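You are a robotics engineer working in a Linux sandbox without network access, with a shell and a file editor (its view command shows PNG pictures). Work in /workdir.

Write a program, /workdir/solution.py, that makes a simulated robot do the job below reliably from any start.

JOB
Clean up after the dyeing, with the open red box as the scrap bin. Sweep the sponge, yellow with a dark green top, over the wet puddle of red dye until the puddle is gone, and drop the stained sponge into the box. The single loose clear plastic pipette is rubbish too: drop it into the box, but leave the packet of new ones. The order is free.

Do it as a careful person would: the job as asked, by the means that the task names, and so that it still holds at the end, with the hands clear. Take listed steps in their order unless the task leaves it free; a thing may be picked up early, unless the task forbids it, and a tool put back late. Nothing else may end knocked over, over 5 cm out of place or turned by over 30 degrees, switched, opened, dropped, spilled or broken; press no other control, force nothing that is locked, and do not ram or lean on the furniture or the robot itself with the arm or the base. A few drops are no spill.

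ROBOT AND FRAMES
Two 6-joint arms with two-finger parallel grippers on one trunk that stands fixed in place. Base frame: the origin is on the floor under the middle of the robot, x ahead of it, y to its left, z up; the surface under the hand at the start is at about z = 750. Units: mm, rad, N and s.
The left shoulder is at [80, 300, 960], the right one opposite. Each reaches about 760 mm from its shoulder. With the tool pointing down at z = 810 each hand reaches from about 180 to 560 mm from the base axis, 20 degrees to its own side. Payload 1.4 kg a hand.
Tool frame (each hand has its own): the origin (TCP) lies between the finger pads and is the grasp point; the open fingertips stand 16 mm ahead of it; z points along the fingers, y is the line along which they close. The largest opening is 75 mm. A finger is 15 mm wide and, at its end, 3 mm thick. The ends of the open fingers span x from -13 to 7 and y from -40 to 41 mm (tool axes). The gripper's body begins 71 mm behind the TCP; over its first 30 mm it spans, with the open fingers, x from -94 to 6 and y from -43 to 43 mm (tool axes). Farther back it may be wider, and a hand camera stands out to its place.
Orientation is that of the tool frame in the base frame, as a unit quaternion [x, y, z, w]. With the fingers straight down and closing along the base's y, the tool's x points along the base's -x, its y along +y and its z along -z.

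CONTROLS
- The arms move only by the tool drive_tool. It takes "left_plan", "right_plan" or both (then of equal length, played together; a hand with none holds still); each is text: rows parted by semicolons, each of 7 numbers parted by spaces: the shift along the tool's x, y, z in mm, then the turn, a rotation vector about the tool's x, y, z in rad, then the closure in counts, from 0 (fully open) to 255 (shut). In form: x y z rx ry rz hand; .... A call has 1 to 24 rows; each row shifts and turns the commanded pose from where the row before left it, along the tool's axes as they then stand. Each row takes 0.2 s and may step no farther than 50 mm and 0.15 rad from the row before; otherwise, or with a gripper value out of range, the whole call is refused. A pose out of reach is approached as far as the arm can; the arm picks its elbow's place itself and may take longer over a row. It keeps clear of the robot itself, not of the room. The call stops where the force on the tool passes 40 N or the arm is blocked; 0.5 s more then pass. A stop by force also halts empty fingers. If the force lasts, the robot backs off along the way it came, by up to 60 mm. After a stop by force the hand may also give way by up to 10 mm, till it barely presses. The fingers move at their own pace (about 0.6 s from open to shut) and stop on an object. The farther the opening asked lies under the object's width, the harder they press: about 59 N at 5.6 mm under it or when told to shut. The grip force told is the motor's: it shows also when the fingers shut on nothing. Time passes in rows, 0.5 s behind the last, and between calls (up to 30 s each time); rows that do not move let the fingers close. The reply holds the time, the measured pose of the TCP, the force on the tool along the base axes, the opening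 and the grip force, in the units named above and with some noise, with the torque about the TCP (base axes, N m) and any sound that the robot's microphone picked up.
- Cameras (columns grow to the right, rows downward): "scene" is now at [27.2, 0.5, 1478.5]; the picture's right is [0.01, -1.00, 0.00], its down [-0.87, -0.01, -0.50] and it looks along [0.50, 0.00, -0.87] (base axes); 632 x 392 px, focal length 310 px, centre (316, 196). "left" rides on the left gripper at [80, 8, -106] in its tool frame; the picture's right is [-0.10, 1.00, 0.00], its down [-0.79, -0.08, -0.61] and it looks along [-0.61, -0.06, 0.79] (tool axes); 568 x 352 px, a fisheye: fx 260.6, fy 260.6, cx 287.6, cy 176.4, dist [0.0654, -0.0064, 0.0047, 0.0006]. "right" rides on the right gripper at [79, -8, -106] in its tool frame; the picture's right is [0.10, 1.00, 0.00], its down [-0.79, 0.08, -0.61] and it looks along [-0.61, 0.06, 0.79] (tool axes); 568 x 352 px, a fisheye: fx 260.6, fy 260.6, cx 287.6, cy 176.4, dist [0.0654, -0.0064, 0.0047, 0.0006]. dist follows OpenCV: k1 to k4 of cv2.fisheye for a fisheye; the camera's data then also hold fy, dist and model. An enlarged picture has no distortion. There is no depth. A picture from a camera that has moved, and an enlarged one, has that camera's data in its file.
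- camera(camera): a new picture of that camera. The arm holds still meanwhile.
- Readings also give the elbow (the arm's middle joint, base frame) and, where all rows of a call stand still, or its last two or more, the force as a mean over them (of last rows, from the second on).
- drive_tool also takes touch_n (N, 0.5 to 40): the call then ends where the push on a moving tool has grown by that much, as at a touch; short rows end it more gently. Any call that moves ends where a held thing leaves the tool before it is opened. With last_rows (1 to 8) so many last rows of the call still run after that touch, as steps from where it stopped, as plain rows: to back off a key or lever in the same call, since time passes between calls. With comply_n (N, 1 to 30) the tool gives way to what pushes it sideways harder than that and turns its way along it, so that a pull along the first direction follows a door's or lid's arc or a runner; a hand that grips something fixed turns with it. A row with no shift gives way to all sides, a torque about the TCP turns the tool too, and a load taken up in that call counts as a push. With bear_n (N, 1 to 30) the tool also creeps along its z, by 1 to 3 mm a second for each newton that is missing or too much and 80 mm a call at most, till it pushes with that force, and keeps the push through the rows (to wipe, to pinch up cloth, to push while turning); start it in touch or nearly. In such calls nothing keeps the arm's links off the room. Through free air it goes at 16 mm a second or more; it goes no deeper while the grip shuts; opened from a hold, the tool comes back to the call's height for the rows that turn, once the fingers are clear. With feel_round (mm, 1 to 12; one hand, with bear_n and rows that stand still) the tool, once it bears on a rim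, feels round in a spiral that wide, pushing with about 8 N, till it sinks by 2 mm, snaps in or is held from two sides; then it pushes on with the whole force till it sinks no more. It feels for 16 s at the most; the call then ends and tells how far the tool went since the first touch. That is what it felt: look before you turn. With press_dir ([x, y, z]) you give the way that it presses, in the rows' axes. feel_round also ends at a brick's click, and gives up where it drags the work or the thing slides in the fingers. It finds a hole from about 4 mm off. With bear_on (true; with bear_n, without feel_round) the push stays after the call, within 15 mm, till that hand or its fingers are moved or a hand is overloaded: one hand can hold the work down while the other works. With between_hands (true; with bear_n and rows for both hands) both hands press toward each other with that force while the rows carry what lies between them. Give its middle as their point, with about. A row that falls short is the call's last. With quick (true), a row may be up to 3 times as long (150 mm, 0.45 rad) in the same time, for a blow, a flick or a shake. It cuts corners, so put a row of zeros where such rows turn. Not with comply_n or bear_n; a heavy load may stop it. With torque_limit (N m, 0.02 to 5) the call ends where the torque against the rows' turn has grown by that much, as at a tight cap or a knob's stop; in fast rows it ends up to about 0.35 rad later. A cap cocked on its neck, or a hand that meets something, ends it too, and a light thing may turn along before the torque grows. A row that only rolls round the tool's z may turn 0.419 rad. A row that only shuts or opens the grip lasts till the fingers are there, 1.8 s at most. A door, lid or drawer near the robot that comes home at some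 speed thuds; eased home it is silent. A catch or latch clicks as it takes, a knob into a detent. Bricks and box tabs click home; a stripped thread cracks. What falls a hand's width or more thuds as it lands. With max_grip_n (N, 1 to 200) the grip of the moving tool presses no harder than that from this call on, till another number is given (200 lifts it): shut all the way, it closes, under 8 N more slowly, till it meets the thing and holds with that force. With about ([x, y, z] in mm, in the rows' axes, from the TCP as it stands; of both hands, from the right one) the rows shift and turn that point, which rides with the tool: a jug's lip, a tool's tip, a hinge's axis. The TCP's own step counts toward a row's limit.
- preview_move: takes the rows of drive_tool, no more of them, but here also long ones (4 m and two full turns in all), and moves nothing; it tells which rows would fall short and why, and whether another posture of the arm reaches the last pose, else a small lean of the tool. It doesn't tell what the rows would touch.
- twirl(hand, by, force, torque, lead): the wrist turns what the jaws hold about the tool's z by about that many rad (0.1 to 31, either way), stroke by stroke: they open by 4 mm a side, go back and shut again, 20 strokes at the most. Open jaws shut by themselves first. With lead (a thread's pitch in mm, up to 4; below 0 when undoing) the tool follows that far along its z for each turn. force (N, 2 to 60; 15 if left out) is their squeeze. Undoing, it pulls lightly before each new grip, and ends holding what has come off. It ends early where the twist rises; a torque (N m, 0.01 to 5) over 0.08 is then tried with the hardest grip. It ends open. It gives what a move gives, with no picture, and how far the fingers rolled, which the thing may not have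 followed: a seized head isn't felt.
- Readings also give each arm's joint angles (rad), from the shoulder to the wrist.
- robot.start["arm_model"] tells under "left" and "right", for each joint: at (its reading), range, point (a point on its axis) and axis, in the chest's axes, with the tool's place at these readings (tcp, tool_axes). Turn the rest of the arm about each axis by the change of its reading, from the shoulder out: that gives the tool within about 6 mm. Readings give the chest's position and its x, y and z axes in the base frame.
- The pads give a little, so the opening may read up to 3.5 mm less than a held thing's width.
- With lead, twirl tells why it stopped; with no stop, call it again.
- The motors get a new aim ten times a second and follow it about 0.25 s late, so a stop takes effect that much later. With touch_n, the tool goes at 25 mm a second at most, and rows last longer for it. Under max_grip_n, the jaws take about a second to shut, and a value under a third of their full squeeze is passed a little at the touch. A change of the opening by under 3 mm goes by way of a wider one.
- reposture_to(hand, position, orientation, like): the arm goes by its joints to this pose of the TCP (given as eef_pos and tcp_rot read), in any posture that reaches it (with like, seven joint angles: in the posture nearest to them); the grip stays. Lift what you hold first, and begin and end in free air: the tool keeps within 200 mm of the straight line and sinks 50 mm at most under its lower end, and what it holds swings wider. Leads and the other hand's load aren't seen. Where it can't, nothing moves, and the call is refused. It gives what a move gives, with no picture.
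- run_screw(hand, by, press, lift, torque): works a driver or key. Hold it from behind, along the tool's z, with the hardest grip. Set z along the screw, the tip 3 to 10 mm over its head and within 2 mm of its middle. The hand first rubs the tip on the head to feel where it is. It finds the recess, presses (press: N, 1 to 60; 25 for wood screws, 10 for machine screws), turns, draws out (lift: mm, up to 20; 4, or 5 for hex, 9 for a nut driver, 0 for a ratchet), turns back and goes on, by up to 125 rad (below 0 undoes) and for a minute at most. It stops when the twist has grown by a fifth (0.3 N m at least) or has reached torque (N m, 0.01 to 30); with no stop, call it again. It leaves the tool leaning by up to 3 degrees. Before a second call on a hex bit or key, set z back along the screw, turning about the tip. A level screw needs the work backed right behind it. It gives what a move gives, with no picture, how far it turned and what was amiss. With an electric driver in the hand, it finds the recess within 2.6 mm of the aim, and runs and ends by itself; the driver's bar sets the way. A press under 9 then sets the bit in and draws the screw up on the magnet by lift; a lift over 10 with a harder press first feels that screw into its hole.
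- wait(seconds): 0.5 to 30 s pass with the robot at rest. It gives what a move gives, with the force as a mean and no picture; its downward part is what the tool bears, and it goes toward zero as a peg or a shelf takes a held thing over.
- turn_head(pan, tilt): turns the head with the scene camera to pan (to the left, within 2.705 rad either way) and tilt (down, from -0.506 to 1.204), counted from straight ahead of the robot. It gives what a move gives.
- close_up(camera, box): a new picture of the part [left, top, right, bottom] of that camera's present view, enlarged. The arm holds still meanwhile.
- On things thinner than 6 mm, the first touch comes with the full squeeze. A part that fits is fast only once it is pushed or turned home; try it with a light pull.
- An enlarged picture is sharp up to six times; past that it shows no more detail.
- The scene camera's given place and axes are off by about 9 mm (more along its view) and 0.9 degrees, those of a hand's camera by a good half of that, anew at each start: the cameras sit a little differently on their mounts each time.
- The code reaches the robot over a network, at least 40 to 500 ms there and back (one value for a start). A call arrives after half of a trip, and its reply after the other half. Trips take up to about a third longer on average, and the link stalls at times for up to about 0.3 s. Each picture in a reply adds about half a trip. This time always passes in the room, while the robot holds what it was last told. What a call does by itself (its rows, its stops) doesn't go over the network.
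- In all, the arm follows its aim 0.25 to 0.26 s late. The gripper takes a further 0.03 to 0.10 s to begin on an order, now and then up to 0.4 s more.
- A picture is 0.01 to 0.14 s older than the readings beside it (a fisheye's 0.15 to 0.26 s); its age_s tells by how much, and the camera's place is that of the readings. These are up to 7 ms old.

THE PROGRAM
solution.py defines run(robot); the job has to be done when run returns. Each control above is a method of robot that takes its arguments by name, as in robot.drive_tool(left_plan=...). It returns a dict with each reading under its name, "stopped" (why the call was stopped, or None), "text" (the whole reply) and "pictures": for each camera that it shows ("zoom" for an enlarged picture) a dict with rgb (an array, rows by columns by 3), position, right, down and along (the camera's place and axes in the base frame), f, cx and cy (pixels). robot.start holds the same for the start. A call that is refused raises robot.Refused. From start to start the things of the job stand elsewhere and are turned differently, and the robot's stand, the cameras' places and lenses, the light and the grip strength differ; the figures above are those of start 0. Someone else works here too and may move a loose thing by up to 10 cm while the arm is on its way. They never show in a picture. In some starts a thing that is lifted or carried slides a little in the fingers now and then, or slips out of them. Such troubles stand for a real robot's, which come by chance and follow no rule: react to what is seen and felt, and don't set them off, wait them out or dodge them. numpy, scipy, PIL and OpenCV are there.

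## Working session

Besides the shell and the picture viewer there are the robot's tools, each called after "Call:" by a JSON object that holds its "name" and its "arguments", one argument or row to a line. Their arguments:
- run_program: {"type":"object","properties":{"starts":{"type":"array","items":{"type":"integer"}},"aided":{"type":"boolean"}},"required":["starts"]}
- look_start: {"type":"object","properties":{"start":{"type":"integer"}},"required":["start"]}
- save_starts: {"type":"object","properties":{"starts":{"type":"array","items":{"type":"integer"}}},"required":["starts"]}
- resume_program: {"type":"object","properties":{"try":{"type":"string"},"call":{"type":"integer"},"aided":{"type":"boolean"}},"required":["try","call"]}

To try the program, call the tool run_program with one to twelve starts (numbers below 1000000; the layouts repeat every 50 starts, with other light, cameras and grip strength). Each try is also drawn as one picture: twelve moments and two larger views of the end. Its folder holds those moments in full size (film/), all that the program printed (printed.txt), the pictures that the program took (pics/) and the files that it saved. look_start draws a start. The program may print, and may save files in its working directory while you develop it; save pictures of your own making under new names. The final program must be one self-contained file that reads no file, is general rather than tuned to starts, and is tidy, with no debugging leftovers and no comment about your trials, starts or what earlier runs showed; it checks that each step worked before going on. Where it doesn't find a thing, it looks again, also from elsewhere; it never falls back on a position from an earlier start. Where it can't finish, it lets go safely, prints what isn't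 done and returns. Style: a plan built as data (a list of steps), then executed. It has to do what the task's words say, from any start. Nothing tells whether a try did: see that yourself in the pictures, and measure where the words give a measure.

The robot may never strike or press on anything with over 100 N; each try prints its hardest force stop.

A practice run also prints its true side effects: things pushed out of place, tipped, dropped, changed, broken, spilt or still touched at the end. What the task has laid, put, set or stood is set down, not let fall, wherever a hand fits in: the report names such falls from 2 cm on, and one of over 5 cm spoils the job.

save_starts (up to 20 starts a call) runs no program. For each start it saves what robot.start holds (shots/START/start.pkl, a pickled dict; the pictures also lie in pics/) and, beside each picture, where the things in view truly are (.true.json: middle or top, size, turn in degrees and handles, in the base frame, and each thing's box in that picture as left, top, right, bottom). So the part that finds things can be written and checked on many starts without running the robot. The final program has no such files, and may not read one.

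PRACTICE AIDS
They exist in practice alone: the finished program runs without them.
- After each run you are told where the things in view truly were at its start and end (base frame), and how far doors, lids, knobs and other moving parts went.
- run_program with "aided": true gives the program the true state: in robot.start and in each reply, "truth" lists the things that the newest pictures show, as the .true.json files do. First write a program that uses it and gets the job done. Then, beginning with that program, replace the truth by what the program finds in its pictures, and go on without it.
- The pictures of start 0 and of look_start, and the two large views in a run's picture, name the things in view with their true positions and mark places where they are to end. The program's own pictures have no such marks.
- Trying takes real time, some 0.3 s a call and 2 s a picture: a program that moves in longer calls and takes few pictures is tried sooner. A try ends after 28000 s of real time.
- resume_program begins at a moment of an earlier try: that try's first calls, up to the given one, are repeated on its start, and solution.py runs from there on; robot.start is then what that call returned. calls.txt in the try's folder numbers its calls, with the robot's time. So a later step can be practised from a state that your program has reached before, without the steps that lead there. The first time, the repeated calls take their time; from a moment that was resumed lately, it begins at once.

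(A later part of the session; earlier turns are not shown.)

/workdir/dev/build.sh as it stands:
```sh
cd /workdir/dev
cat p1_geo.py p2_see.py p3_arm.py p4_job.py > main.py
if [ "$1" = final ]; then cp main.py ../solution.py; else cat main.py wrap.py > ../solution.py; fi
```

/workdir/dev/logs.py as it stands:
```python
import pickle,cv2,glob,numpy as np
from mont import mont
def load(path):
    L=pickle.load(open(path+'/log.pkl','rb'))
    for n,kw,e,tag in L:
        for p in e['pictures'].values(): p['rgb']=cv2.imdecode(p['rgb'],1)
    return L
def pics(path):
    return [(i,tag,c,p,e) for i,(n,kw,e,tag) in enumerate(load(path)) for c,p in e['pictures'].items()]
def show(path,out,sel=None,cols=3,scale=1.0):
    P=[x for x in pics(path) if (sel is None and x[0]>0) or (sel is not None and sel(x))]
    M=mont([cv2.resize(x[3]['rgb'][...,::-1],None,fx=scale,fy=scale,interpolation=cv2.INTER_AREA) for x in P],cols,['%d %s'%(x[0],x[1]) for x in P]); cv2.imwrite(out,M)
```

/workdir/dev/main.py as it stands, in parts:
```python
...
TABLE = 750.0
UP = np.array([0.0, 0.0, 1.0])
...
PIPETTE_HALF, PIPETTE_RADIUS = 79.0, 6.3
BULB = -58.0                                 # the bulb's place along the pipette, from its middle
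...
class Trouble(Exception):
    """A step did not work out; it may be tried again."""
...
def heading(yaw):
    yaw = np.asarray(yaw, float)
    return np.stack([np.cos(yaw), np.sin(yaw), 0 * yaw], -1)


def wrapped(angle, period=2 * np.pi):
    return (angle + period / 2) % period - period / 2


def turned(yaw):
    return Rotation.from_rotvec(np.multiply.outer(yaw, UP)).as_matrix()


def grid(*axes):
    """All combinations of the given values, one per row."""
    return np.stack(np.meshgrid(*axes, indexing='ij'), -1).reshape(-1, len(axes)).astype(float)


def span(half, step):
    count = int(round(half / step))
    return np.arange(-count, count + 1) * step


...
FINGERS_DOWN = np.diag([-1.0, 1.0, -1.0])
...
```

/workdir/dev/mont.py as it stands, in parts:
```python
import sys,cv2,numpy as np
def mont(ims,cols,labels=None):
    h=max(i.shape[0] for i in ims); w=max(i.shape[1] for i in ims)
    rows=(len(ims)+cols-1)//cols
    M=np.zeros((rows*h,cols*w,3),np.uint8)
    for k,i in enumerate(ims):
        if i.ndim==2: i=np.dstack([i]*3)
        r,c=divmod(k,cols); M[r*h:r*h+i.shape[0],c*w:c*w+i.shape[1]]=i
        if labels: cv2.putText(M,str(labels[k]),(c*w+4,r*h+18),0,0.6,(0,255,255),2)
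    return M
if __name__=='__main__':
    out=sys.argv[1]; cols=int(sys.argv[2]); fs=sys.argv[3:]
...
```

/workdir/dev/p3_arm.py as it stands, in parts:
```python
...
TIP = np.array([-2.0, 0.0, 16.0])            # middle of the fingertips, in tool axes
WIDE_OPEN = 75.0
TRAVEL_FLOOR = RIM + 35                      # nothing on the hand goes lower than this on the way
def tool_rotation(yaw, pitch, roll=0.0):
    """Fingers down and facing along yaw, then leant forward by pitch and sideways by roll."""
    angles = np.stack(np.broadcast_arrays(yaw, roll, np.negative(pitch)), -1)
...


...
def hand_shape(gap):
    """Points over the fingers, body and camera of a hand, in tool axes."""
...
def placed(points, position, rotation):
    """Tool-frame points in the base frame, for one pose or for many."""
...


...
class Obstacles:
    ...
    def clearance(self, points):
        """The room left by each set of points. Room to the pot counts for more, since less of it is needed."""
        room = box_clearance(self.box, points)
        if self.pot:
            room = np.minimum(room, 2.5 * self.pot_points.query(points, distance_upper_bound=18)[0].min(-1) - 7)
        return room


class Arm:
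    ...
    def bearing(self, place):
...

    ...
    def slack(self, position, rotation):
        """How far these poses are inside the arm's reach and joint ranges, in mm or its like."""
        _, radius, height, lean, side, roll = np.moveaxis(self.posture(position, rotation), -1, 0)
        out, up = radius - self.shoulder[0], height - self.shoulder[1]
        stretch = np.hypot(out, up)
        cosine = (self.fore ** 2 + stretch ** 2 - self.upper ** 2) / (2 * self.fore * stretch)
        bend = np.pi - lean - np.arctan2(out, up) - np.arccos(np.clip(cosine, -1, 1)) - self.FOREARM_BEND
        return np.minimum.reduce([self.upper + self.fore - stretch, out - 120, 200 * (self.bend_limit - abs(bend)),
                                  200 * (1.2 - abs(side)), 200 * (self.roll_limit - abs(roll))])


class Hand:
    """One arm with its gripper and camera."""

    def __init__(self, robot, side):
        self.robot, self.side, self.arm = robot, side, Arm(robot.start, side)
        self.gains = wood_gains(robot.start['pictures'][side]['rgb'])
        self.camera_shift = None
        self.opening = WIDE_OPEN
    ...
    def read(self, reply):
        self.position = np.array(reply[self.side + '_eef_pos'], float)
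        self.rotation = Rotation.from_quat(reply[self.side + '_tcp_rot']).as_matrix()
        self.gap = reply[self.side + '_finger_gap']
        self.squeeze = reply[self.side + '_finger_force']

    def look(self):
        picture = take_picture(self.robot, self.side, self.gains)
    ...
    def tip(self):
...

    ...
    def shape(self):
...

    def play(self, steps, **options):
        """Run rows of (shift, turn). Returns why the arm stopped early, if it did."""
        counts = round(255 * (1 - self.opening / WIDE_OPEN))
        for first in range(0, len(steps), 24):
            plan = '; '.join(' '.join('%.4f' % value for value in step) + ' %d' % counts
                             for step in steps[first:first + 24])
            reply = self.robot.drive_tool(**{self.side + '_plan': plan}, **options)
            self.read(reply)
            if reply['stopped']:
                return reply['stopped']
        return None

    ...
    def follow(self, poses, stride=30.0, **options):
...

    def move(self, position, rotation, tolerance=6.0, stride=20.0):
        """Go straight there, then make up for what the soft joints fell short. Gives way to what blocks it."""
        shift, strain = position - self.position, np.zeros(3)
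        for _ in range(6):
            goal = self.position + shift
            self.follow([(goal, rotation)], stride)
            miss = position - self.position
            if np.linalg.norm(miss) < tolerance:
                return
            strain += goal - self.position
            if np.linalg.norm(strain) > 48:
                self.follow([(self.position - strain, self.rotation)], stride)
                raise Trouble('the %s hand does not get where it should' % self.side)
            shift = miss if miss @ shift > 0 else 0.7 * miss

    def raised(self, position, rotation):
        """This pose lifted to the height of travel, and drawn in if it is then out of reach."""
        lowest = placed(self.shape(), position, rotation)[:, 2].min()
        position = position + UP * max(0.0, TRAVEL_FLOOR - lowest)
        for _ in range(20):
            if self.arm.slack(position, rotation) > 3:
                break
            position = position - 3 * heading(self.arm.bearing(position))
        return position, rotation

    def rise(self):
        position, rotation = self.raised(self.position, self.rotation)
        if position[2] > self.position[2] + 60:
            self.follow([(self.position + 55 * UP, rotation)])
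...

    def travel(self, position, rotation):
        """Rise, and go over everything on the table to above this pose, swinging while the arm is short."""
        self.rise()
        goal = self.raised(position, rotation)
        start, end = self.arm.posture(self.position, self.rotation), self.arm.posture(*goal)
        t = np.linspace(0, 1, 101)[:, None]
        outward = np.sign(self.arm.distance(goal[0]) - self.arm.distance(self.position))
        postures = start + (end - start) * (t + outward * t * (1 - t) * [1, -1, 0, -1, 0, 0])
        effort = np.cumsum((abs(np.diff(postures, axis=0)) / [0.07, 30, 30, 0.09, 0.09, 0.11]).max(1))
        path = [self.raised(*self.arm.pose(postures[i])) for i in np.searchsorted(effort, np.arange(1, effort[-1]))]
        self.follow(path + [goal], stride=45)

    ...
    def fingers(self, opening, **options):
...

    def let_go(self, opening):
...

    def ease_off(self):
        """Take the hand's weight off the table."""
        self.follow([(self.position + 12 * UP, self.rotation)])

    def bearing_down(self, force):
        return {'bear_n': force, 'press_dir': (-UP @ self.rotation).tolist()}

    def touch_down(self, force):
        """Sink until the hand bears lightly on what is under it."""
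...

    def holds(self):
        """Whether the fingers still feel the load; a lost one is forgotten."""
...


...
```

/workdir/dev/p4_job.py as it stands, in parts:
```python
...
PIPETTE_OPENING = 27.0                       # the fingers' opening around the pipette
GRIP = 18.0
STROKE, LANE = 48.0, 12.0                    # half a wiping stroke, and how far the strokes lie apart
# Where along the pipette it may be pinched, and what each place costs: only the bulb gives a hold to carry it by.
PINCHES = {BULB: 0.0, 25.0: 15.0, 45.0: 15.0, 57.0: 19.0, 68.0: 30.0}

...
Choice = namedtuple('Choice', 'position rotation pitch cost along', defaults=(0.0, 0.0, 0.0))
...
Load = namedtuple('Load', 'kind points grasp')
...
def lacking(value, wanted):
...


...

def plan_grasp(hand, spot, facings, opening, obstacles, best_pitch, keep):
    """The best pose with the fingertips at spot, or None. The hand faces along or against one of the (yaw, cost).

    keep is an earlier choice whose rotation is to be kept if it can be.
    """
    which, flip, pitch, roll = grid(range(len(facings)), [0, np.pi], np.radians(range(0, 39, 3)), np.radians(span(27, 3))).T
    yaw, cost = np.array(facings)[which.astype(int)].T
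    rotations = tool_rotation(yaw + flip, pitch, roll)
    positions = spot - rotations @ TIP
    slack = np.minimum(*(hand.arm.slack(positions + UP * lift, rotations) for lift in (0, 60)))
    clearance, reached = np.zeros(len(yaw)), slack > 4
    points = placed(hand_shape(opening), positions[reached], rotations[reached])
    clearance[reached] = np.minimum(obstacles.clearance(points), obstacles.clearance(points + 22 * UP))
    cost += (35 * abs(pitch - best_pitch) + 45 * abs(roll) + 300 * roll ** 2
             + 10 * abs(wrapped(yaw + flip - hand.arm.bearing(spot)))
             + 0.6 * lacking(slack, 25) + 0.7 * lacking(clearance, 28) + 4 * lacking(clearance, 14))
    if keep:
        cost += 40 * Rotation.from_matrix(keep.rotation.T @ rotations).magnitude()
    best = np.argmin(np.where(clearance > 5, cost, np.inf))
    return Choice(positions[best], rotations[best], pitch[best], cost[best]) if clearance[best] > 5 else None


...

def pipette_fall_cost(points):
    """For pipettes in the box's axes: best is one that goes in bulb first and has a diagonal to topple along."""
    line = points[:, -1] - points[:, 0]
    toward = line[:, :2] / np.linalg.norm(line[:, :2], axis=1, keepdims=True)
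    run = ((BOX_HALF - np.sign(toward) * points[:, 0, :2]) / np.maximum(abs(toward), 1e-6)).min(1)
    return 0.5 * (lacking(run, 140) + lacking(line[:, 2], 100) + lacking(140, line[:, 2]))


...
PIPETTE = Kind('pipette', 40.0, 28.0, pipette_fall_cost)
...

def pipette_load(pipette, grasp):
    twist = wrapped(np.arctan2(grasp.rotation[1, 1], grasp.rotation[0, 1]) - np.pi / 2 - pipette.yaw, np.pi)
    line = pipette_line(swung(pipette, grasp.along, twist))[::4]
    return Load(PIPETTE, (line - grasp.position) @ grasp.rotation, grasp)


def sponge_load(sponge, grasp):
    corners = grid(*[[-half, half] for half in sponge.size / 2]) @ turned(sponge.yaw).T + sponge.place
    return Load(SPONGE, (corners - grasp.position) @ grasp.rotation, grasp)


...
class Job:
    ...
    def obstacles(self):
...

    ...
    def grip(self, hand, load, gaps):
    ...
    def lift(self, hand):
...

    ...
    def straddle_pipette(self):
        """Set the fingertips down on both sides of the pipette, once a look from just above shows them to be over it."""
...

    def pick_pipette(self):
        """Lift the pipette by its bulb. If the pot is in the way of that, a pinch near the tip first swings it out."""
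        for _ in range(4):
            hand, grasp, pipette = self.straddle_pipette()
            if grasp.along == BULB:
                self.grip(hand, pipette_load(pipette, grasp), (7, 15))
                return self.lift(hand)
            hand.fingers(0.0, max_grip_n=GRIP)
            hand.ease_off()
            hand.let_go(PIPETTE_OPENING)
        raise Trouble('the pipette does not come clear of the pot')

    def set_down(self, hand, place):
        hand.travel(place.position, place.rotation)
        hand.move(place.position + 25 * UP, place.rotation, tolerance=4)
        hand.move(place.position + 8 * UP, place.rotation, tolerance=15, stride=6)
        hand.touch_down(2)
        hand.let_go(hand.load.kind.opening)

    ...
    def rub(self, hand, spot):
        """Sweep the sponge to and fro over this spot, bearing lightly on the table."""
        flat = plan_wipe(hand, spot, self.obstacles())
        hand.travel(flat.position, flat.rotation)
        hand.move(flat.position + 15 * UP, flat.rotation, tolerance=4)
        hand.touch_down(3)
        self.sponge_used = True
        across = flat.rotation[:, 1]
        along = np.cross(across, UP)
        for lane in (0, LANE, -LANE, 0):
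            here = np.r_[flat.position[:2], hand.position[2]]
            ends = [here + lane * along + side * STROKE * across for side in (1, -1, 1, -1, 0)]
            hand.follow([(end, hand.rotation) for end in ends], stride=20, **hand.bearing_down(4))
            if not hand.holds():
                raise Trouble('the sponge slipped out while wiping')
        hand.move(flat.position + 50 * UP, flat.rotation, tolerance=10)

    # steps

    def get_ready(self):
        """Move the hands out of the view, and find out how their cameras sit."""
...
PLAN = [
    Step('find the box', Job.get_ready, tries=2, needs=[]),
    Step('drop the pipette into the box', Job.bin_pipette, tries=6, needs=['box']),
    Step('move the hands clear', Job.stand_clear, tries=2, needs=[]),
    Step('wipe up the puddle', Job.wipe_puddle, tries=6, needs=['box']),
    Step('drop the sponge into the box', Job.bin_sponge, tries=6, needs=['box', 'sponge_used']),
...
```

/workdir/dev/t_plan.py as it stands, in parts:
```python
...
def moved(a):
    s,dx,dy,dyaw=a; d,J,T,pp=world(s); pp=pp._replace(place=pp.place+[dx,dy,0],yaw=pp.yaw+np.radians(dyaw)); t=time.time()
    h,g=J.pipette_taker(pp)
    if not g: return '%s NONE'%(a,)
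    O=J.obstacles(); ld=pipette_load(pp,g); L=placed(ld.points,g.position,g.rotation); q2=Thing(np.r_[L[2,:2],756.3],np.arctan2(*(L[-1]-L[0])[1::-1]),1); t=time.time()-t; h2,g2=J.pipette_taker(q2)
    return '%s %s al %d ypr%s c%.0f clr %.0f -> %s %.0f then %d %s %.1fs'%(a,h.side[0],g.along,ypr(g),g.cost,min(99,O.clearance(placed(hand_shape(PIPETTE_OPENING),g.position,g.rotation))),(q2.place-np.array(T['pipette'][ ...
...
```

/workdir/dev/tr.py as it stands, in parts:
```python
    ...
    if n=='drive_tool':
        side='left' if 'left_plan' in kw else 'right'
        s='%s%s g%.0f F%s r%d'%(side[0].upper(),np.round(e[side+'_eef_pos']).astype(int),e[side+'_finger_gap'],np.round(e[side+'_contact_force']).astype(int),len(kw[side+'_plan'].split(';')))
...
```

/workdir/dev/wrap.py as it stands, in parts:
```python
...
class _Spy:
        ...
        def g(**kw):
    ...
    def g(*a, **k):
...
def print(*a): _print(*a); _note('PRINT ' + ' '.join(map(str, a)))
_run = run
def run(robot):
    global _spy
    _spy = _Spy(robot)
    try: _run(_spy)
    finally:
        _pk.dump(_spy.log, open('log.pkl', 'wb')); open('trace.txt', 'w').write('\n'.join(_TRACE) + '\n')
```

View /workdir/out/m.png

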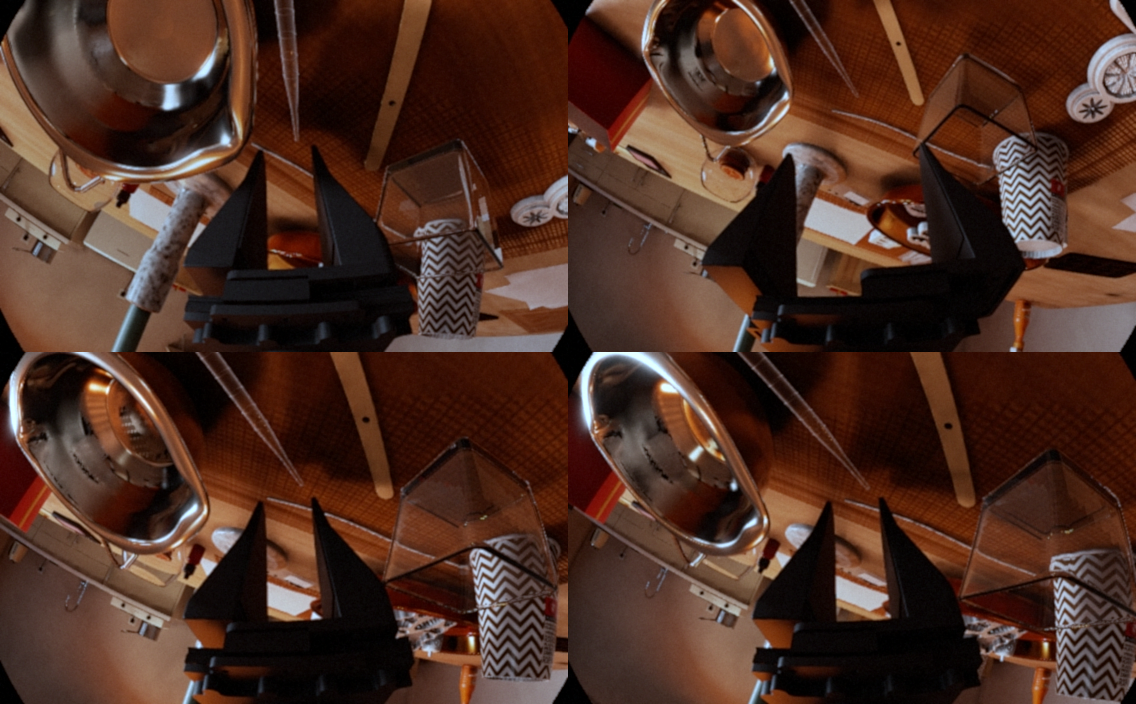

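```bash
cd /workdir/dev; python - <<'E'
import numpy as np
X=np.load('/tmp/X.npy'); f=X[X[:,15]>800][:,11]; print('Fz free',np.percentile(f,[0,1,50,99,100]).round(1), np.sort(f)[-8:].round(1))
p=open('p3_arm.py').read()
old=p[p.index('    def move(self, position'):p.index('    def raised(self')]
new='''    def move(self, position, rotation, tolerance=6.0, stride=20.0):
        """Go straight there, then make up for what the soft joints fell short. Lifts off what it lands on."""
        shift = position - self.position
        for _ in range(6):
            self.follow([(self.position + shift, rotation)], stride)
            miss = position - self.position
            if np.linalg.norm(miss) < tolerance:
                return
            if miss[2] < 0 and self.borne > 9:
                self.follow([(self.position + 50 * UP, self.rotation)])
                raise Trouble('the %s hand meets something on its way down' % self.side)
            shift = miss.clip(-30, 30) * (1.0 if miss @ shift > 0 else 0.7)
        if np.linalg.norm(miss) > tolerance + 12:
            raise Trouble('the %s hand does not get where it should' % self.side)

'''
p=p.replace(old,new)
p=p.replace("        self.squeeze = reply[self.side + '_finger_force']\n","        self.squeeze = reply[self.side + '_finger_force']\n        self.borne = reply[self.side + '_contact_force'][2]\n")
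p=p.replace("2.5 * self.pot_points.query(points, distance_upper_bound=18)[0].min(-1) - 7","3 * self.pot_points.query(points, distance_upper_bound=14)[0].min(-1) - 4")
open('p3_arm.py','w').write(p)

p=open('p4_job.py').read()
old=p[p.index('def plan_grasp('):p.index('def pipette_fall_cost')]
new='''def plan_grasp(hand, spot, yaw, opening, obstacles, best_pitch, keep):
    """The best pose with the fingertips at spot and the hand facing along yaw or against it, or None.

    keep is an earlier choice whose rotation is to be kept if it can be.
    """
    yaw, pitch, roll = grid([yaw, yaw + np.pi], np.radians(range(0, 39, 3)), np.radians(span(27, 3))).T
    rotations = tool_rotation(yaw, pitch, roll)
    positions = spot - rotations @ TIP
    slack = np.minimum(*(hand.arm.slack(positions + UP * lift, rotations) for lift in (0, 60)))
    clearance, reached = np.zeros(len(yaw)), slack > 4
    points = placed(hand_shape(opening), positions[reached], rotations[reached])
    clearance[reached] = np.minimum(obstacles.clearance(points), obstacles.clearance(points + 22 * UP))
    cost = (35 * abs(pitch - best_pitch) + 45 * abs(roll) + 300 * roll ** 2
            + 10 * abs(wrapped(yaw - hand.arm.bearing(spot)))
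            + 0.6 * lacking(slack, 25) + 0.7 * lacking(clearance, 28) + 4 * lacking(clearance, 14))
    if keep:
        cost += 40 * Rotation.from_matrix(keep.rotation.T @ rotations).magnitude()
    best = np.argmin(np.where(clearance > 7, cost, np.inf))
    return Choice(positions[best], rotations[best], pitch[best], cost[best]) if clearance[best] > 7 else None


def sponge_grasp(hand, sponge, obstacles, keep=None):
    spot = np.r_[sponge.place[:2], TABLE + sponge.size[2] - 19]
    return plan_grasp(hand, spot, sponge.yaw, WIDE_OPEN, obstacles, 0.35, keep)


def pinch_spot(pipette, along):
    return np.r_[pipette.place[:2], TABLE + 1] + along * heading(pipette.yaw)


def pipette_line(pipette):
    return pipette.place + np.outer(np.linspace(-PIPETTE_HALF, PIPETTE_HALF, 17), heading(pipette.yaw))


def pipette_grasp(hand, pipette, along, obstacles, best_pitch, keep=None):
    grasp = plan_grasp(hand, pinch_spot(pipette, along), pipette.yaw, PIPETTE_OPENING, obstacles, best_pitch, keep)
    return grasp and grasp._replace(along=along, cost=grasp.cost + PINCHES[along])


def plan_swing(pipette, grasp, obstacles):
    """The turn about its pinch that a pipette needs, if any, before it can be taken by the bulb and lifted."""
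    needed = [pipette_line(pipette) + UP * height for height in range(10, 100, 6)]
    needed.append(placed(hand_shape(10), grasp.position, grasp.rotation))
    if grasp.along != BULB:
        facing = tool_rotation(pipette.yaw, 0.2)
        needed.append(placed(hand_shape(PIPETTE_OPENING + 12), pinch_spot(pipette, BULB) - facing @ TIP, facing))
    pivot, turns = pinch_spot(pipette, grasp.along), span(0.6, 0.05)
    clearance = obstacles.clearance(placed(np.vstack(needed) - pivot, pivot, turned(turns)))
    return turns[np.argmin(40 * abs(turns) + 3 * lacking(clearance, 16))]


'''
p=p.replace(old,new)
old=p[p.index('def pipette_load('):p.index('def sponge_load')]
p=p.replace(old,'''def pipette_load(pipette, grasp):
    return Load(PIPETTE, (pipette_line(pipette)[::4] - grasp.position) @ grasp.rotation, grasp)


''')
p=p.replace("PINCHES = {BULB: 0.0, 25.0: 15.0, 45.0: 15.0, 57.0: 19.0, 68.0: 30.0}","PINCHES = {BULB: 0.0, 25.0: 28.0, 45.0: 28.0, 57.0: 34.0, 68.0: 56.0}")
old=p[p.index('    def pick_pipette(self):'):p.index('    def set_down(self')]
new='''    def pick_pipette(self):
        """Lift the pipette by its bulb. If the pot is in the way of that, first swing it out by the part that is free."""
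        for _ in range(4):
            hand, grasp, pipette = self.straddle_pipette()
            if grasp.along == BULB:
                self.grip(hand, pipette_load(pipette, grasp), (7, 15))
            else:
                hand.fingers(13.0)
                hand.touch_down(2)
                hand.fingers(0.0, max_grip_n=GRIP)
            hand.swing(plan_swing(pipette, grasp, self.obstacles()))
            if hand.load:
                return self.lift(hand)
            hand.let_go(18.0)
        raise Trouble('the pipette does not come clear of the pot')

'''
p=p.replace(old,new)
old=p[p.index("        across = flat.rotation[:, 1]\n"):p.index('    # steps')]
new='''        across = flat.rotation[:, 1]
        along = np.cross(across, UP)
        strain = np.zeros(3)                 # by how much the hand's aim has run ahead of the hand
        for lane in (0, LANE, -LANE, 0):
            here = np.r_[flat.position[:2], hand.position[2]]
            ends = [here + lane * along + side * STROKE * across for side in (1, -1, 1, -1, 0)]
            hand.follow([(end, hand.rotation) for end in ends], stride=20, **hand.bearing_down(4))
            strain += (ends[-1] - hand.position) * [1, 1, 0]
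            if not hand.holds():
                raise Trouble('the sponge slipped out while wiping')
        hand.follow([(hand.position - strain + 70 * UP, flat.rotation)])

'''
p=p.replace(old,new)
open('p4_job.py','w').write(p)

p=open('p3_arm.py').read()
old=p[p.index('    def ease_off(self):'):p.index('    def bearing_down(self')]
new='''    def swing(self, turn):
        """Take the hand's weight off the table, and turn it about the upright through its fingertips."""
        if turn:
            self.follow([(self.position + 12 * UP, self.rotation)])
            facing = turned(turn) @ self.rotation
            self.follow([(self.tip() - facing @ TIP, facing)])

'''
p=p.replace(old,new)
open('p3_arm.py','w').write(p)
p=open('t_plan.py').read()
p=p.replace("L=placed(ld.points,g.position,g.rotation); q2","tw=plan_swing(pp,g,O); pv=pinch_spot(pp,g.along); L=(placed(ld.points,g.position,g.rotation)-pv)@turned(tw).T+pv; q2")
open('t_plan.py','w').write(p)
p=open('wrap.py').read()
p=p.replace("    try: _run(_spy)","    import os\n    if os.path.exists('/workdir/dev/short'): del PLAN[2:]\n    try: _run(_spy)")
open('wrap.py','w').write(p)
E
sh build.sh; touch short; python t_plan.py moved
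```

```text
Fz free [-5.1 -3.7 -0.6 15.5 29. ] [19.8 19.8 21.1 23.9 24.1 25.6 27.  29. ]
(0, 0, 0, 0) l al -58 ypr[33  6 -3] c11 clr 29 -> [0. 0.] 33 then -58 [33  6 -3] 0.8s
(0, 4, -15, 3) l al 45 ypr[36  3  0] c37 clr 34 -> [-1. -5.] 22 then -58 [22  6  0] 0.4s
(0, 7, -27, 5) l al 57 ypr[38  6  0] c41 clr 34 -> [-2. -9.] 18 then -58 [18  6  0] 0.6s
(0, 8, -41, 7) l al 57 ypr[40  3 -3] c53 clr 19 -> [ -4. -16.] 11 then -58 [11  6  0] 0.6s
(0, -20, -50, 0) l al 57 ypr[ 33   3 -18] c127 clr 10 -> [-28. -29.] 10 then -58 [10  6  0] 0.6s
(0, 12, -58, -7) l al 68 ypr[ 26   0 -15] c115 clr 15 -> [  6. -18.] -8 then -58 [-8  6  0] 0.5s
(0, 15, -55, 10) l al 57 ypr[43  0 -6] c64 clr 16 -> [ 17. -57.] 46 then 57 [46  0 -6] 0.5s
(0, 0, -35, -20) l al -58 ypr[13 18  0] c12 clr 28 -> [ -2. -29.] 19 then -58 [19 15  0] 0.9s
(5, 0, 0, 0) l al -58 ypr[33  6 -3] c11 clr 29 -> [0. 0.] 33 then -58 [33  6 -3] 0.9s
(5, 4, -15, 3) l al -58 ypr[36 21 -9] c40 clr 16 -> [  4. -15.] 36 then -58 [36 21 -9] 1.1s
(5, 7, -27, 5) l al 57 ypr[38 12 -9] c61 clr 30 -> [-2. -9.] 18 then -58 [18  6  0] 0.3s
(5, 8, -41, 7) l al 57 ypr[ 40   6 -12] c74 clr 25 -> [ -3. -21.] 17 then -58 [17 12  0] 0.3s
(5, -20, -50, 0) l al 57 ypr[ 33   3 -18] c127 clr 10 -> [-28. -29.] 10 then -58 [10  6  0] 0.6s
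(5, 12, -58, -7) l al 68 ypr[ 26   6 -27] c167 clr 16 -> [  6. -18.] -8 then -58 [-8  6  0] 0.5s
(5, 15, -55, 10) l al 57 ypr[ 43   3 -15] c94 clr 17 -> [  0. -25.] 9 then -58 [ 9 12  0] 0.3s
(5, 0, -35, -20) l al -58 ypr[13 18  0] c12 clr 28 -> [ -2. -29.] 19 then -58 [19 15  0] 0.7s
(9, 0, 0, 0) l al -58 ypr[33 27  0] c49 clr 99 -> [0. 0.] 33 then -58 [33 27  0] 0.5s
(9, 4, -15, 3) l al -58 ypr[36 21 -9] c75 clr 16 -> [  4. -15.] 36 then -58 [36 21 -9] 0.4s
(9, 7, -27, 5) l al 57 ypr[ 38  18 -15] c93 clr 25 -> [-2. -9.] 18 then -58 [18 27  0] 0.2s
(9, 8, -41, 7) l al 57 ypr[ 40  12 -21] c119 clr 18 -> [ -3. -21.] 17 then -58 [17 27  0] 0.2s
(9, -20, -50, 0) l al 57 ypr[ 33   9 -18] c141 clr 7 -> [-29. -26.] 7 then -58 [ 7 27  0] 0.3s
(9, 12, -58, -7) NONE
(9, 15, -55, 10) l al 57 ypr[ 43  15 -21] c145 clr 9 -> [  0. -25.] 9 then -58 [ 9 27  0] 0.2s
(9, 0, -35, -20) l al -58 ypr[13 24  0] c48 clr 26 -> [ -2. -29.] 19 then -58 [19 24 -3] 0.4s
(10, 0, 0, 0) l al -58 ypr[33  6 -3] c13 clr 29 -> [0. 0.] 33 then -58 [33  6 -3] 1.4s
(10, 4, -15, 3) l al 45 ypr[36  6 -3] c40 clr 31 -> [-1. -5.] 22 then -58 [22  6  0] 1.5s
(10, 7, -27, 5) l al 57 ypr[38  6 -3] c48 clr 38 -> [-2. -9.] 18 then -58 [18  6  0] 0.4s
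(10, 8, -41, 7) l al 57 ypr[40  3 -6] c59 clr 21 -> [ -3. -21.] 17 then -58 [17 12  0] 0.5s
(10, -20, -50, 0) l al 57 ypr[ 33   3 -18] c129 clr 10 -> [-28. -29.] 10 then -58 [10  6  0] 0.5s
(10, 12, -58, -7) l al 68 ypr[ 26   0 -18] c126 clr 18 -> [  6. -18.] -8 then -58 [-8  6  0] 0.5s
(10, 15, -55, 10) l al 57 ypr[43  0 -9] c72 clr 17 -> [  0. -25.] 9 then -58 [ 9 12  0] 0.5s
(10, 0, -35, -20) l al -58 ypr[13 18  0] c14 clr 28 -> [ -2. -29.] 19 then -58 [19 15  0] 1.5s
```

```bash
cd /workdir/dev; python - <<'E'
p=open('p4_job.py').read()
old=p[p.index('def plan_swing('):p.index('def pipette_fall_cost')]
new='''def plan_swing(pipette, grasp, obstacles):
    """The turn about its pinch that a pipette needs, if any, before it can be taken by the bulb and lifted."""
    bodies = [np.vstack([pipette_line(pipette) + UP * height for height in range(10, 100, 6)]),
              placed(hand_shape(10), grasp.position, grasp.rotation)]
    if grasp.along != BULB:
        facing = tool_rotation(pipette.yaw, 0.2)
        bodies.append(placed(hand_shape(PIPETTE_OPENING + 12), pinch_spot(pipette, BULB) - facing @ TIP, facing))
    pivot, turns = pinch_spot(pipette, grasp.along), span(0.7, 0.05)
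    cramped = sum(lacking(obstacles.clearance(placed(body - pivot, pivot, turned(turns))), 16) for body in bodies)
    return turns[np.argmin(cramped + 12 * abs(turns))]


'''
p=p.replace(old,new)
open('p4_job.py','w').write(p)
from logs import *
import glob
for run in sorted(glob.glob('/workdir/runs/0*')):
    try: L=load(run)
    except Exception: continue
    o=[(i,tag.split('/')[-1][:8],round(e[s+'_contact_force'][2])) for i,(n,kw,e,tag) in enumerate(L) if n=='drive_tool' and 'bear_n' not in kw for s in ['left' if 'left_plan' in kw else 'right'] if e[s+'_contact_force'][2]>6.5]
    if o: print(run[-11:],o[:12])
E
sh build.sh; python t_plan.py moved | cut -c1-110 | grep -E '^\((0|9),'
```

```text
/007_start0 [(157, 'pick_pip', 8), (166, 'pick_pip', 9), (167, 'pick_pip', 11), (168, 'pick_pip', 15), (169, 'pick_pip', 16), (172, 'pick_pip', 27)]
/008_start0 [(80, 'rub', 13)]
012_start10 [(34, 'pick_pip', 7), (35, 'pick_pip', 9), (36, 'pick_pip', 11), (37, 'pick_pip', 12), (39, 'pick_pip', 16), (42, 'lift', 8)]
012_start22 [(170, 'pick_spo', 8), (171, 'pick_spo', 7), (172, 'pick_spo', 10)]
/012_start9 [(35, 'pick_pip', 9), (36, 'pick_pip', 14), (37, 'pick_pip', 20), (38, 'pick_pip', 24), (39, 'pick_pip', 29), (52, 'pick_pip', 7), (53, 'pick_pip', 12), (54, 'pick_pip', 16), (55, 'pick_pip', 21), (56, 'pick_pip', 26), (70, 'pick_pip', 10), (71, 'pick_pip', 16)]
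/013_start9 [(30, 'pick_pip', 8)]
(0, 0, 0, 0) l al -58 ypr[33  6 -3] c11 clr 29 -> [0. 0.] 33 then -58 [33  6 -3] 1.0s
(0, 4, -15, 3) l al 45 ypr[36  3  0] c37 clr 34 -> [-1. -5.] 22 then -58 [22  6  0] 0.6s
(0, 7, -27, 5) l al 57 ypr[38  6  0] c41 clr 34 -> [-2. -9.] 18 then -58 [18  6  0] 0.6s
(0, 8, -41, 7) l al 57 ypr[40  3 -3] c53 clr 19 -> [ -4. -16.] 11 then -58 [11  6  0] 0.7s
(0, -20, -50, 0) l al 57 ypr[ 33   3 -18] c127 clr 10 -> [-28. -29.] 10 then -58 [10  6  0] 0.5s
(0, 12, -58, -7) l al 68 ypr[ 26   0 -15] c115 clr 15 -> [  6. -15.] -11 then -58 [-11   6   0] 0.5s
(0, 15, -55, 10) l al 57 ypr[43  0 -6] c64 clr 16 -> [ -0. -19.] 3 then -58 [3 6 0] 0.5s
(0, 0, -35, -20) l al -58 ypr[13 18  0] c12 clr 28 -> [ -2. -29.] 19 then -58 [19 15  0] 0.8s
(9, 0, 0, 0) l al -58 ypr[33 27  0] c49 clr 99 -> [0. 0.] 33 then -58 [33 27  0] 0.6s
(9, 4, -15, 3) l al -58 ypr[36 21 -9] c75 clr 16 -> [  4. -15.] 36 then -58 [36 21 -9] 0.3s
(9, 7, -27, 5) l al 57 ypr[ 38  18 -15] c93 clr 25 -> [-2. -9.] 18 then -58 [18 27  0] 0.2s
(9, 8, -41, 7) l al 57 ypr[ 40  12 -21] c119 clr 18 -> [ -3. -21.] 17 then -58 [17 27  0] 0.2s
(9, -20, -50, 0) l al 57 ypr[ 33   9 -18] c141 clr 7 -> [-29. -26.] 7 then -58 [ 7 27  0] 0.2s
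(9, 12, -58, -7) NONE
(9, 15, -55, 10) l al 57 ypr[ 43  15 -21] c145 clr 9 -> [  0. -25.] 9 then -58 [ 9 27  0] 0.2s
(9, 0, -35, -20) l al -58 ypr[13 24  0] c48 clr 26 -> [ -2. -29.] 19 then -58 [19 24 -3] 0.4s
```

Call:
{"name": "resume_program", "arguments": {
  "try": "012_start9",
  "call": 25,
  "aided": true
}}

```text
start 9: the program ran to its end; ended at 222 s after 114 calls; force stops 0; side effects: none; picture: runs/015_start9/film.png
truly, at the start (base frame, mm): sponge middle [460.0, -115.0, 766.0]; gift box middle [749.0, -130.0, 798.0], turned 144.0 degrees; pipette middle [594.0, 212.0, 758.0], turned 33.0 degrees; spice mould middle [525.0, 375.0, 760.0], turned -90.0 degrees; place mat middle [577.0, 249.0, 751.0], turned -90.0 degrees; square glass middle [610.0, 301.0, 780.0], turned -93.0 degrees; wooden wick holder middle [598.0, 235.0, 752.0], turned 38.0 degrees; paper cup middle [642.0, 389.0, 796.0], turned 108.0 degrees; melting pot middle [588.0, 118.0, 773.0], turned -89.0 degrees; long candle wick middle [682.0, 284.0, 757.0], turned -85.0 degrees; short candle wick middle [780.0, -304.0, 756.0], turned 0.0 degrees; short candle wick middle [780.0, -330.0, 756.0], turned 3.0 degrees; short candle wick middle [780.0, -355.0, 756.0], turned 6.0 degrees; paper towel middle [521.0, 644.0, 751.0], its own corners [[412.0, 533.0, 754.0], [628.0, 531.0, 753.0], [630.0, 756.0, 757.0], [414.0, 758.0, 754.0]], 100% lying open; paper towel middle [531.0, 655.0, 750.0], its own corners [[471.0, 512.0, 750.0], [677.0, 602.0, 750.0], [591.0, 799.0, 752.0], [385.0, 709.0, 748.0]], 100% lying open; wooden wick holder middle [790.0, -415.0, 751.0], turned -2.0 degrees
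truly, at the end (base frame, mm): sponge middle [460.0, -115.0, 766.0]; gift box middle [749.0, -130.0, 799.0], turned 144.0 degrees; pipette middle [755.0, -133.0, 761.0], turned 12.0 degrees; spice mould middle [525.0, 374.0, 760.0], turned -90.0 degrees; paper towel middle [521.0, 644.0, 751.0], its own corners [[412.0, 533.0, 754.0], [628.0, 531.0, 753.0], [630.0, 756.0, 757.0], [414.0, 758.0, 754.0]], 100% lying open; paper towel middle [531.0, 655.0, 750.0], its own corners [[471.0, 512.0, 750.0], [677.0, 602.0, 750.0], [591.0, 799.0, 752.0], [385.0, 709.0, 748.0]], 100% lying open; paper cup middle [642.0, 387.0, 796.0], turned 108.0 degrees; square glass middle [610.0, 299.0, 780.0], turned -92.0 degrees; place mat middle [578.0, 248.0, 751.0], turned -90.0 degrees; fragrance bottle cap middle [667.0, 453.0, 806.0], turned -98.0 degrees; fragrance bottle middle [667.0, 453.0, 780.0], turned -98.0 degrees; wooden wick holder middle [599.0, 234.0, 752.0], turned 39.0 degrees
find the box: done
drop the pipette into the box: done
```

```bash
cd /workdir/dev; python tr.py 015_start9 13 40 | cut -c1-190; python tr.py 012_start22 160 176 | cut -c1-170; echo 13 > resume.txt; python tr.py 012_start13 20 27 | cut -c1-120;  python tr.py 012_start10 17 24 | cut -c1-120
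```

```text
13 close view  | find_pipette [615.1 180.5 756.3] yaw 41 s 0.830 | TAKER left [650. 218. 765.] ypr[ 41.  15. -21.] cost 124 along 57
14 drive hover L[619 223 920] g75 F[-2  1 -1] r16 | 
15 drive hover L[621 223 857] g75 F[6 0 2] r4 | 
16 camer pipette_unde  | find_pipette [607.5 174.4 756.3] yaw 40 s 0.757
17 drive straddle_pip L[619 221 851] g28 F[-6  1 -1] r1 | 
18 drive straddle_pip L[645 213 789] g28 F[-14   0   0] r5 | 
19 camer pipette_unde  | find_pipette [604.7 169.9 756.3] yaw 40 s 0.752
20 drive straddle_pip L[641 207 788] g28 F[-14   2   1] r1 | 
21 camer pipette_unde  | find_pipette [604.6 169.4 756.3] yaw 39 s 0.767
22 drive straddle_pip L[641 207 774] g28 F[3 0 0] r3 | 
23 drive straddle_pip L[642 207 773] g28 F[0 1 3] r7 | 
24 drive pick_pipette L[643 207 771] g13 F[9 0 4] r1 | 
25 drive pick_pipette L[643 207 770] g12 F[4 0 5] r7 | 
26 drive pick_pipette L[645 206 769] g3 F[-2  0  4] r1 | plan_swing -0.4
27 drive pick_pipette L[644 206 770] g3 F[-6  1  0] r1 | 
28 drive pick_pipette L[649 204 779] g3 F[-5  0  5] r4 pipette->[587 175 758  26] | SWUNG at [649. 204. 779.] gap 3.4
29 drive pick_pipette L[642 202 774] g18 F[-6  0  0] r1 | 
30 wait pick_pipette  | 
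31 drive pick_pipette L[643 202 776] g18 F[-5  0  2] r2 | 
32 drive pick_pipette L[607 206 883] g18 F[ 3 -1 -2] r7 | 
33 drive pick_pipette L[608 208 911] g18 F[-12   0  -4] r1 | 
34 drive clear_view L[275 451 929] g18 F[2 1 0] r17 | 
35 close view  | find_box [ 750.9 -130.   798.5] yaw 56 s 0.832
36 close view  | find_pot [625.2 115.5 750. ] yaw 2 s 0.626 | find_pipette [589.3 173.  756.3] yaw 27 s 0.902
37 close view  | find_pipette [589.  173.1 756.3] yaw 27 s 0.927 | plan_drop None | TAKER left [533. 148. 766.] ypr[ 27.   6. -12.] cost 116 along -58
38 drive hover L[516 159 902] g18 F[-11   4  -3] r15 | 
39 drive hover L[516 160 903] g75 F[1 0 0] r1 | 
40 drive hover L[520 157 864] g75 F[-4  1  1] r3 | 
160 close view  | find_box [766.3 -74.3 798.5] yaw 68 s 0.814
161 close view  | find_sponge [583.4 -38.3 766. ] yaw 125 s 0.890 [90. 60. 32.] | plan_grasp [575. -35. 777.] z[ 0.44 -0.13 -0.89] x[-0.44  0.83 -0.34]
162 drive pick_sponge R[576 -33 920] g75 F[-11  -6  -3] r20 | 
163 drive pick_sponge R[572 -37 817] g75 F[2 1 2] r6 | 
164 drive pick_sponge R[574 -35 818] g75 F[-2 -2  0] r1 | 
165 camer pick_sponge  | find_sponge [584.2 -33.1 766. ] yaw 124 s 0.804 [90. 60. 32.] | plan_grasp [576. -29. 777.] z[ 0.44 -0.14 -0.89] x[-0.43  0.84 -0.34]
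166 drive pick_sponge R[578 -31 818] g75 F[-6 -5  0] r1 | 
167 camer pick_sponge  | find_sponge [582.2 -32.5 766. ] yaw 123 s 0.804 [90. 60. 32.]
168 drive pick_sponge R[576 -26 783] g75 F[ 0 -1  4] r5 | 
169 drive pick_sponge R[577 -27 783] g75 F[7 4 6] r1 | 
170 drive pick_sponge R[577 -28 783] g75 F[6 5 8] r1 | 
171 drive pick_sponge R[576 -27 782] g75 F[-2 -2  7] r1 | 
172 drive pick_sponge R[577 -28 782] g75 F[ 5  4 10] r1 | 
173 drive lift R[578 -26 777] g30 F[-3 -2  6] r1 sponge->[581 -30 766   0] | 
174 drive lift R[570 -32 882] g24 F[2 2 0] r7 sponge->[566 -35 857   0] | 
175 drive lift R[574 -27 900] g24 F[9 5 1] r2 | 
176 close view  | find_box None
20 drive pick_pipette L[551 225 801] g30 F[-10   2   0] r5 pipette->[601 235 758  38] | 
21 drive pick_pipette L[551 226 788] g30 F[2 1 0] r1 | 
22 camer pick_pipette  | find_pipette None | PRINT drop the pipette into the box: the pipette is not where it was
23 drive clear_view L[556 226 901] g30 F[-10   3  -3] r6 | 
24 drive clear_view L[269 452 935] g30 F[2 1 0] r15 | 
25 close view  | find_box [717.7 -28.6 798.5] yaw 16 s 0.839
26 close view  | find_pipette [583.9 234.2 756.3] yaw 40 s 0.594
27 close view  | find_pipette None
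17 drive pick_pipette L[438 123 845] g30 F[1 0 0] r1 | 
18 drive pick_pipette L[439 129 791] g30 F[0 0 1] r4 pipette->[505 134 758  35] | 
19 camer pick_pipette  | find_pipette None | PRINT drop the pipette into the box: the pipette is not where it was
20 drive clear_view L[437 129 884] g30 F[ 0  0 -3] r6 | 
21 drive clear_view L[439 128 899] g30 F[-3  1 -3] r1 | 
22 drive clear_view L[271 452 931] g30 F[3 3 0] r16 | 
23 close view  | find_box [ 561.7 -147.   798.5] yaw 90 s 0.836
24 close view  | find_pipette None
```

```bash
cd /workdir/dev; cat > yp.py <<'E'
import sys
from logs import *
from main import *
L=load('../runs/'+sys.argv[1])
for i in range(int(sys.argv[2]),int(sys.argv[3])+1):
    n,kw,e,tag=L[i]
    if n=='drive_tool':
        s='left' if 'left_plan' in kw else 'right'; R=Rotation.from_quat(e[s+'_tcp_rot']).as_matrix()
        print(i,np.round(e[s+'_eef_pos']),(Rotation.from_matrix(R@FINGERS_DOWN).as_euler('ZXY',degrees=True)[[0,2,1]]*[1,-1,1]).round(),np.round(e[s+'_joint angles'],2),e['text'][:0], 'short' in e['text'] and e['text'][:200])
E
python yp.py 015_start9 22 34; python tr.py 015_start9 40 52 | cut -c1-170
```

```text
22 [641. 207. 774.] [ 40.  12. -21.] [0.07 1.26 0.   0.69 0.78 1.46 0.83]  False
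23 [642. 207. 773.] [ 40.  12. -21.] [0.07 1.27 0.   0.7  0.78 1.46 0.83]  False
24 [643. 207. 771.] [ 39.  12. -21.] [0.07 1.27 0.   0.7  0.76 1.46 0.83]  False
25 [643. 207. 770.] [ 40.  12. -21.] [0.07 1.27 0.   0.71 0.75 1.46 0.83]  False
26 [645. 206. 769.] [ 39.  13. -22.] [0.07 1.27 0.   0.71 0.74 1.45 0.82]  False
27 [644. 206. 770.] [ 39.  12. -22.] [0.07 1.27 0.   0.71 0.75 1.45 0.82]  False
28 [649. 204. 779.] [ 26.  14. -23.] [0.06 1.45 0.   0.3  0.98 1.37 0.61]  time: 73.5
left_eef_pos: [648.7, 204.1, 778.7]
left_tcp_rot: [-0.245, 0.943, -0.162, 0.158]
left_contact_force: [-5.4, -0.3, 4.7]
left_ft_torque: [0.05, -0.01, 0.07]
left_finger_gap: 3.4
left_finger_f
29 [642. 202. 774.] [ 27.  12. -22.] [0.06 1.44 0.   0.35 0.97 1.36 0.62]  False
31 [643. 202. 776.] [ 27.  12. -22.] [0.06 1.44 0.   0.34 0.97 1.36 0.62]  time: 78.1
left_eef_pos: [643.3, 201.6, 776.2]
left_tcp_rot: [-0.246, 0.944, -0.163, 0.146]
left_contact_force: [-5.2, -0.1, 2.3]
left_ft_torque: [-0.06, -0.08, -0.02]
left_finger_gap: 18.4
left_finge
32 [607. 206. 883.] [ 27.  10. -21.] [0.06 1.11 0.   0.56 1.12 1.36 0.61]  False
33 [608. 208. 911.] [ 27.  12. -22.] [0.06 1.08 0.   0.51 1.17 1.36 0.61]  False
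34 [275. 451. 929.] [35.  1. -1.] [-0.62  0.14  0.    1.87  1.12  1.56 -0.01]  False
40 drive hover L[520 157 864] g75 F[-4  1  1] r3 | 
41 drive hover L[518 157 856] g75 F[-7  2  0] r1 | 
42 camer pipette_unde  | find_pipette [589.8 172.3 756.3] yaw 25 s 0.810
43 drive straddle_pip L[519 156 856] g27 F[-4  1 -1] r1 | 
44 drive straddle_pip L[532 151 792] g27 F[1 0 1] r5 | 
45 drive straddle_pip L[531 149 786] g27 F[-11   4   1] r1 | 
46 drive straddle_pip L[533 148 787] g27 F[-6  2  0] r1 | 
47 camer pipette_unde  | find_pipette [588.  169.6 756.3] yaw 25 s 0.809
48 drive straddle_pip L[535 148 778] g27 F[ 3 -1  0] r3 | 
49 drive straddle_pip L[535 148 770] g27 F[0 0 5] r7 | GRIP left [531. 146. 766.] ypr[ 25.   6. -12.] cost 51 along -58 at [535. 1
50 drive grip L[535 148 768] g12 F[-3  1  4] r1 | gap 11.8 | plan_swing 0.05
51 drive pick_pipette L[533 149 770] g12 F[0 0 1] r1 pipette->[584 177 758  27] | 
52 drive pick_pipette L[534 147 770] g12 F[2 0 0] r1 | 
```

```bash
cd /workdir/dev; python - <<'E'
p=open('p3_arm.py').read()
old=p[p.index('    def raised(self'):p.index('    def travel(self')]
new='''    def raised(self, position, rotation):
        """This pose lifted to the height of travel."""
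        lowest = placed(self.shape(), position, rotation)[:, 2].min()
        return self.arm.drawn_in(position + UP * max(0.0, TRAVEL_FLOOR - lowest), rotation)

    def rise(self):
        position, rotation = self.raised(self.position, self.rotation)
        if position[2] > self.position[2] + 60:
            self.move(*self.arm.drawn_in(self.position + 55 * UP, rotation), tolerance=25)
        if position[2] > self.position[2] + 5:
            self.move(position, rotation, tolerance=12)

'''
p=p.replace(old,new)
p=p.replace('''                                  200 * (1.2 - abs(side)), 200 * (self.roll_limit - abs(roll))])
''','''                                  200 * (1.2 - abs(side)), 200 * (self.roll_limit - abs(roll))])

    def drawn_in(self, position, rotation):
        """This pose, brought nearer if it is a little out of reach."""
        for _ in range(20):
            if self.slack(position, rotation) > 3:
                break
            position = position - 3 * heading(self.bearing(position))
        return position, rotation
''')
p=p.replace("self.follow([(self.tip() - facing @ TIP, facing)])","self.follow([self.arm.drawn_in(self.tip() - facing @ TIP, facing)])")
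open('p3_arm.py','w').write(p)
p=open('p4_job.py').read()
p=p.replace("span(0.7, 0.05)","span(0.7, 0.1)")
open('p4_job.py','w').write(p)
E
sh build.sh; cat resume.txt
```

```text
13
```

Call:
{"name": "resume_program", "arguments": {
  "try": "012_start13",
  "call": 24,
  "aided": true
}}

```text
start 13: the program ran to its end; ended at 161 s after 79 calls; force stops 0; side effects: none; picture: runs/016_start13/film.png
truly, at the start (base frame, mm): sponge middle [512.0, -36.0, 766.0]; gift box middle [730.0, -37.0, 798.0], turned 105.0 degrees; pipette middle [594.0, 262.0, 758.0], turned 33.0 degrees; spice mould middle [525.0, 425.0, 760.0], turned -90.0 degrees; place mat middle [577.0, 299.0, 751.0], turned -90.0 degrees; wooden wick holder middle [598.0, 285.0, 752.0], turned 38.0 degrees; square glass middle [610.0, 351.0, 780.0], turned -93.0 degrees; melting pot middle [588.0, 168.0, 773.0], turned -89.0 degrees; paper cup middle [642.0, 439.0, 796.0], turned 108.0 degrees; long candle wick middle [682.0, 334.0, 757.0], turned -85.0 degrees; short candle wick middle [780.0, -305.0, 756.0], turned 6.0 degrees; short candle wick middle [780.0, -280.0, 756.0], turned 3.0 degrees; short candle wick middle [780.0, -254.0, 756.0], turned 0.0 degrees; candle tin middle [750.0, -480.0, 773.0], turned -90.0 degrees; wooden wick holder middle [790.0, -365.0, 751.0], turned -2.0 degrees; taper candle middle [813.0, 247.0, 962.0], turned -90.0 degrees
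truly, at the end (base frame, mm): sponge middle [512.0, -36.0, 766.0]; gift box middle [728.0, -34.0, 798.0], turned 105.0 degrees; pipette middle [737.0, -33.0, 761.0], turned -33.0 degrees; spice mould middle [529.0, 422.0, 760.0], turned -90.0 degrees; place mat middle [582.0, 296.0, 751.0], turned -90.0 degrees; square glass middle [614.0, 348.0, 780.0], turned -92.0 degrees; paper cup middle [646.0, 436.0, 796.0], turned 108.0 degrees; paper towel middle [521.0, 694.0, 751.0], its own corners [[412.0, 583.0, 754.0], [628.0, 581.0, 753.0], [630.0, 806.0, 757.0], [414.0, 808.0, 754.0]], 100% lying open; wooden wick holder middle [603.0, 283.0, 752.0], turned 38.0 degrees; paper towel middle [531.0, 705.0, 750.0], its own corners [[471.0, 562.0, 750.0], [677.0, 652.0, 750.0], [591.0, 849.0, 752.0], [385.0, 759.0, 748.0]], 100% lying open; fragrance bottle cap middle [671.0, 501.0, 806.0], turned -98.0 degrees; fragrance bottle middle [671.0, 501.0, 780.0], turned -98.0 degrees
find the box: done
drop the pipette into the box: done
```

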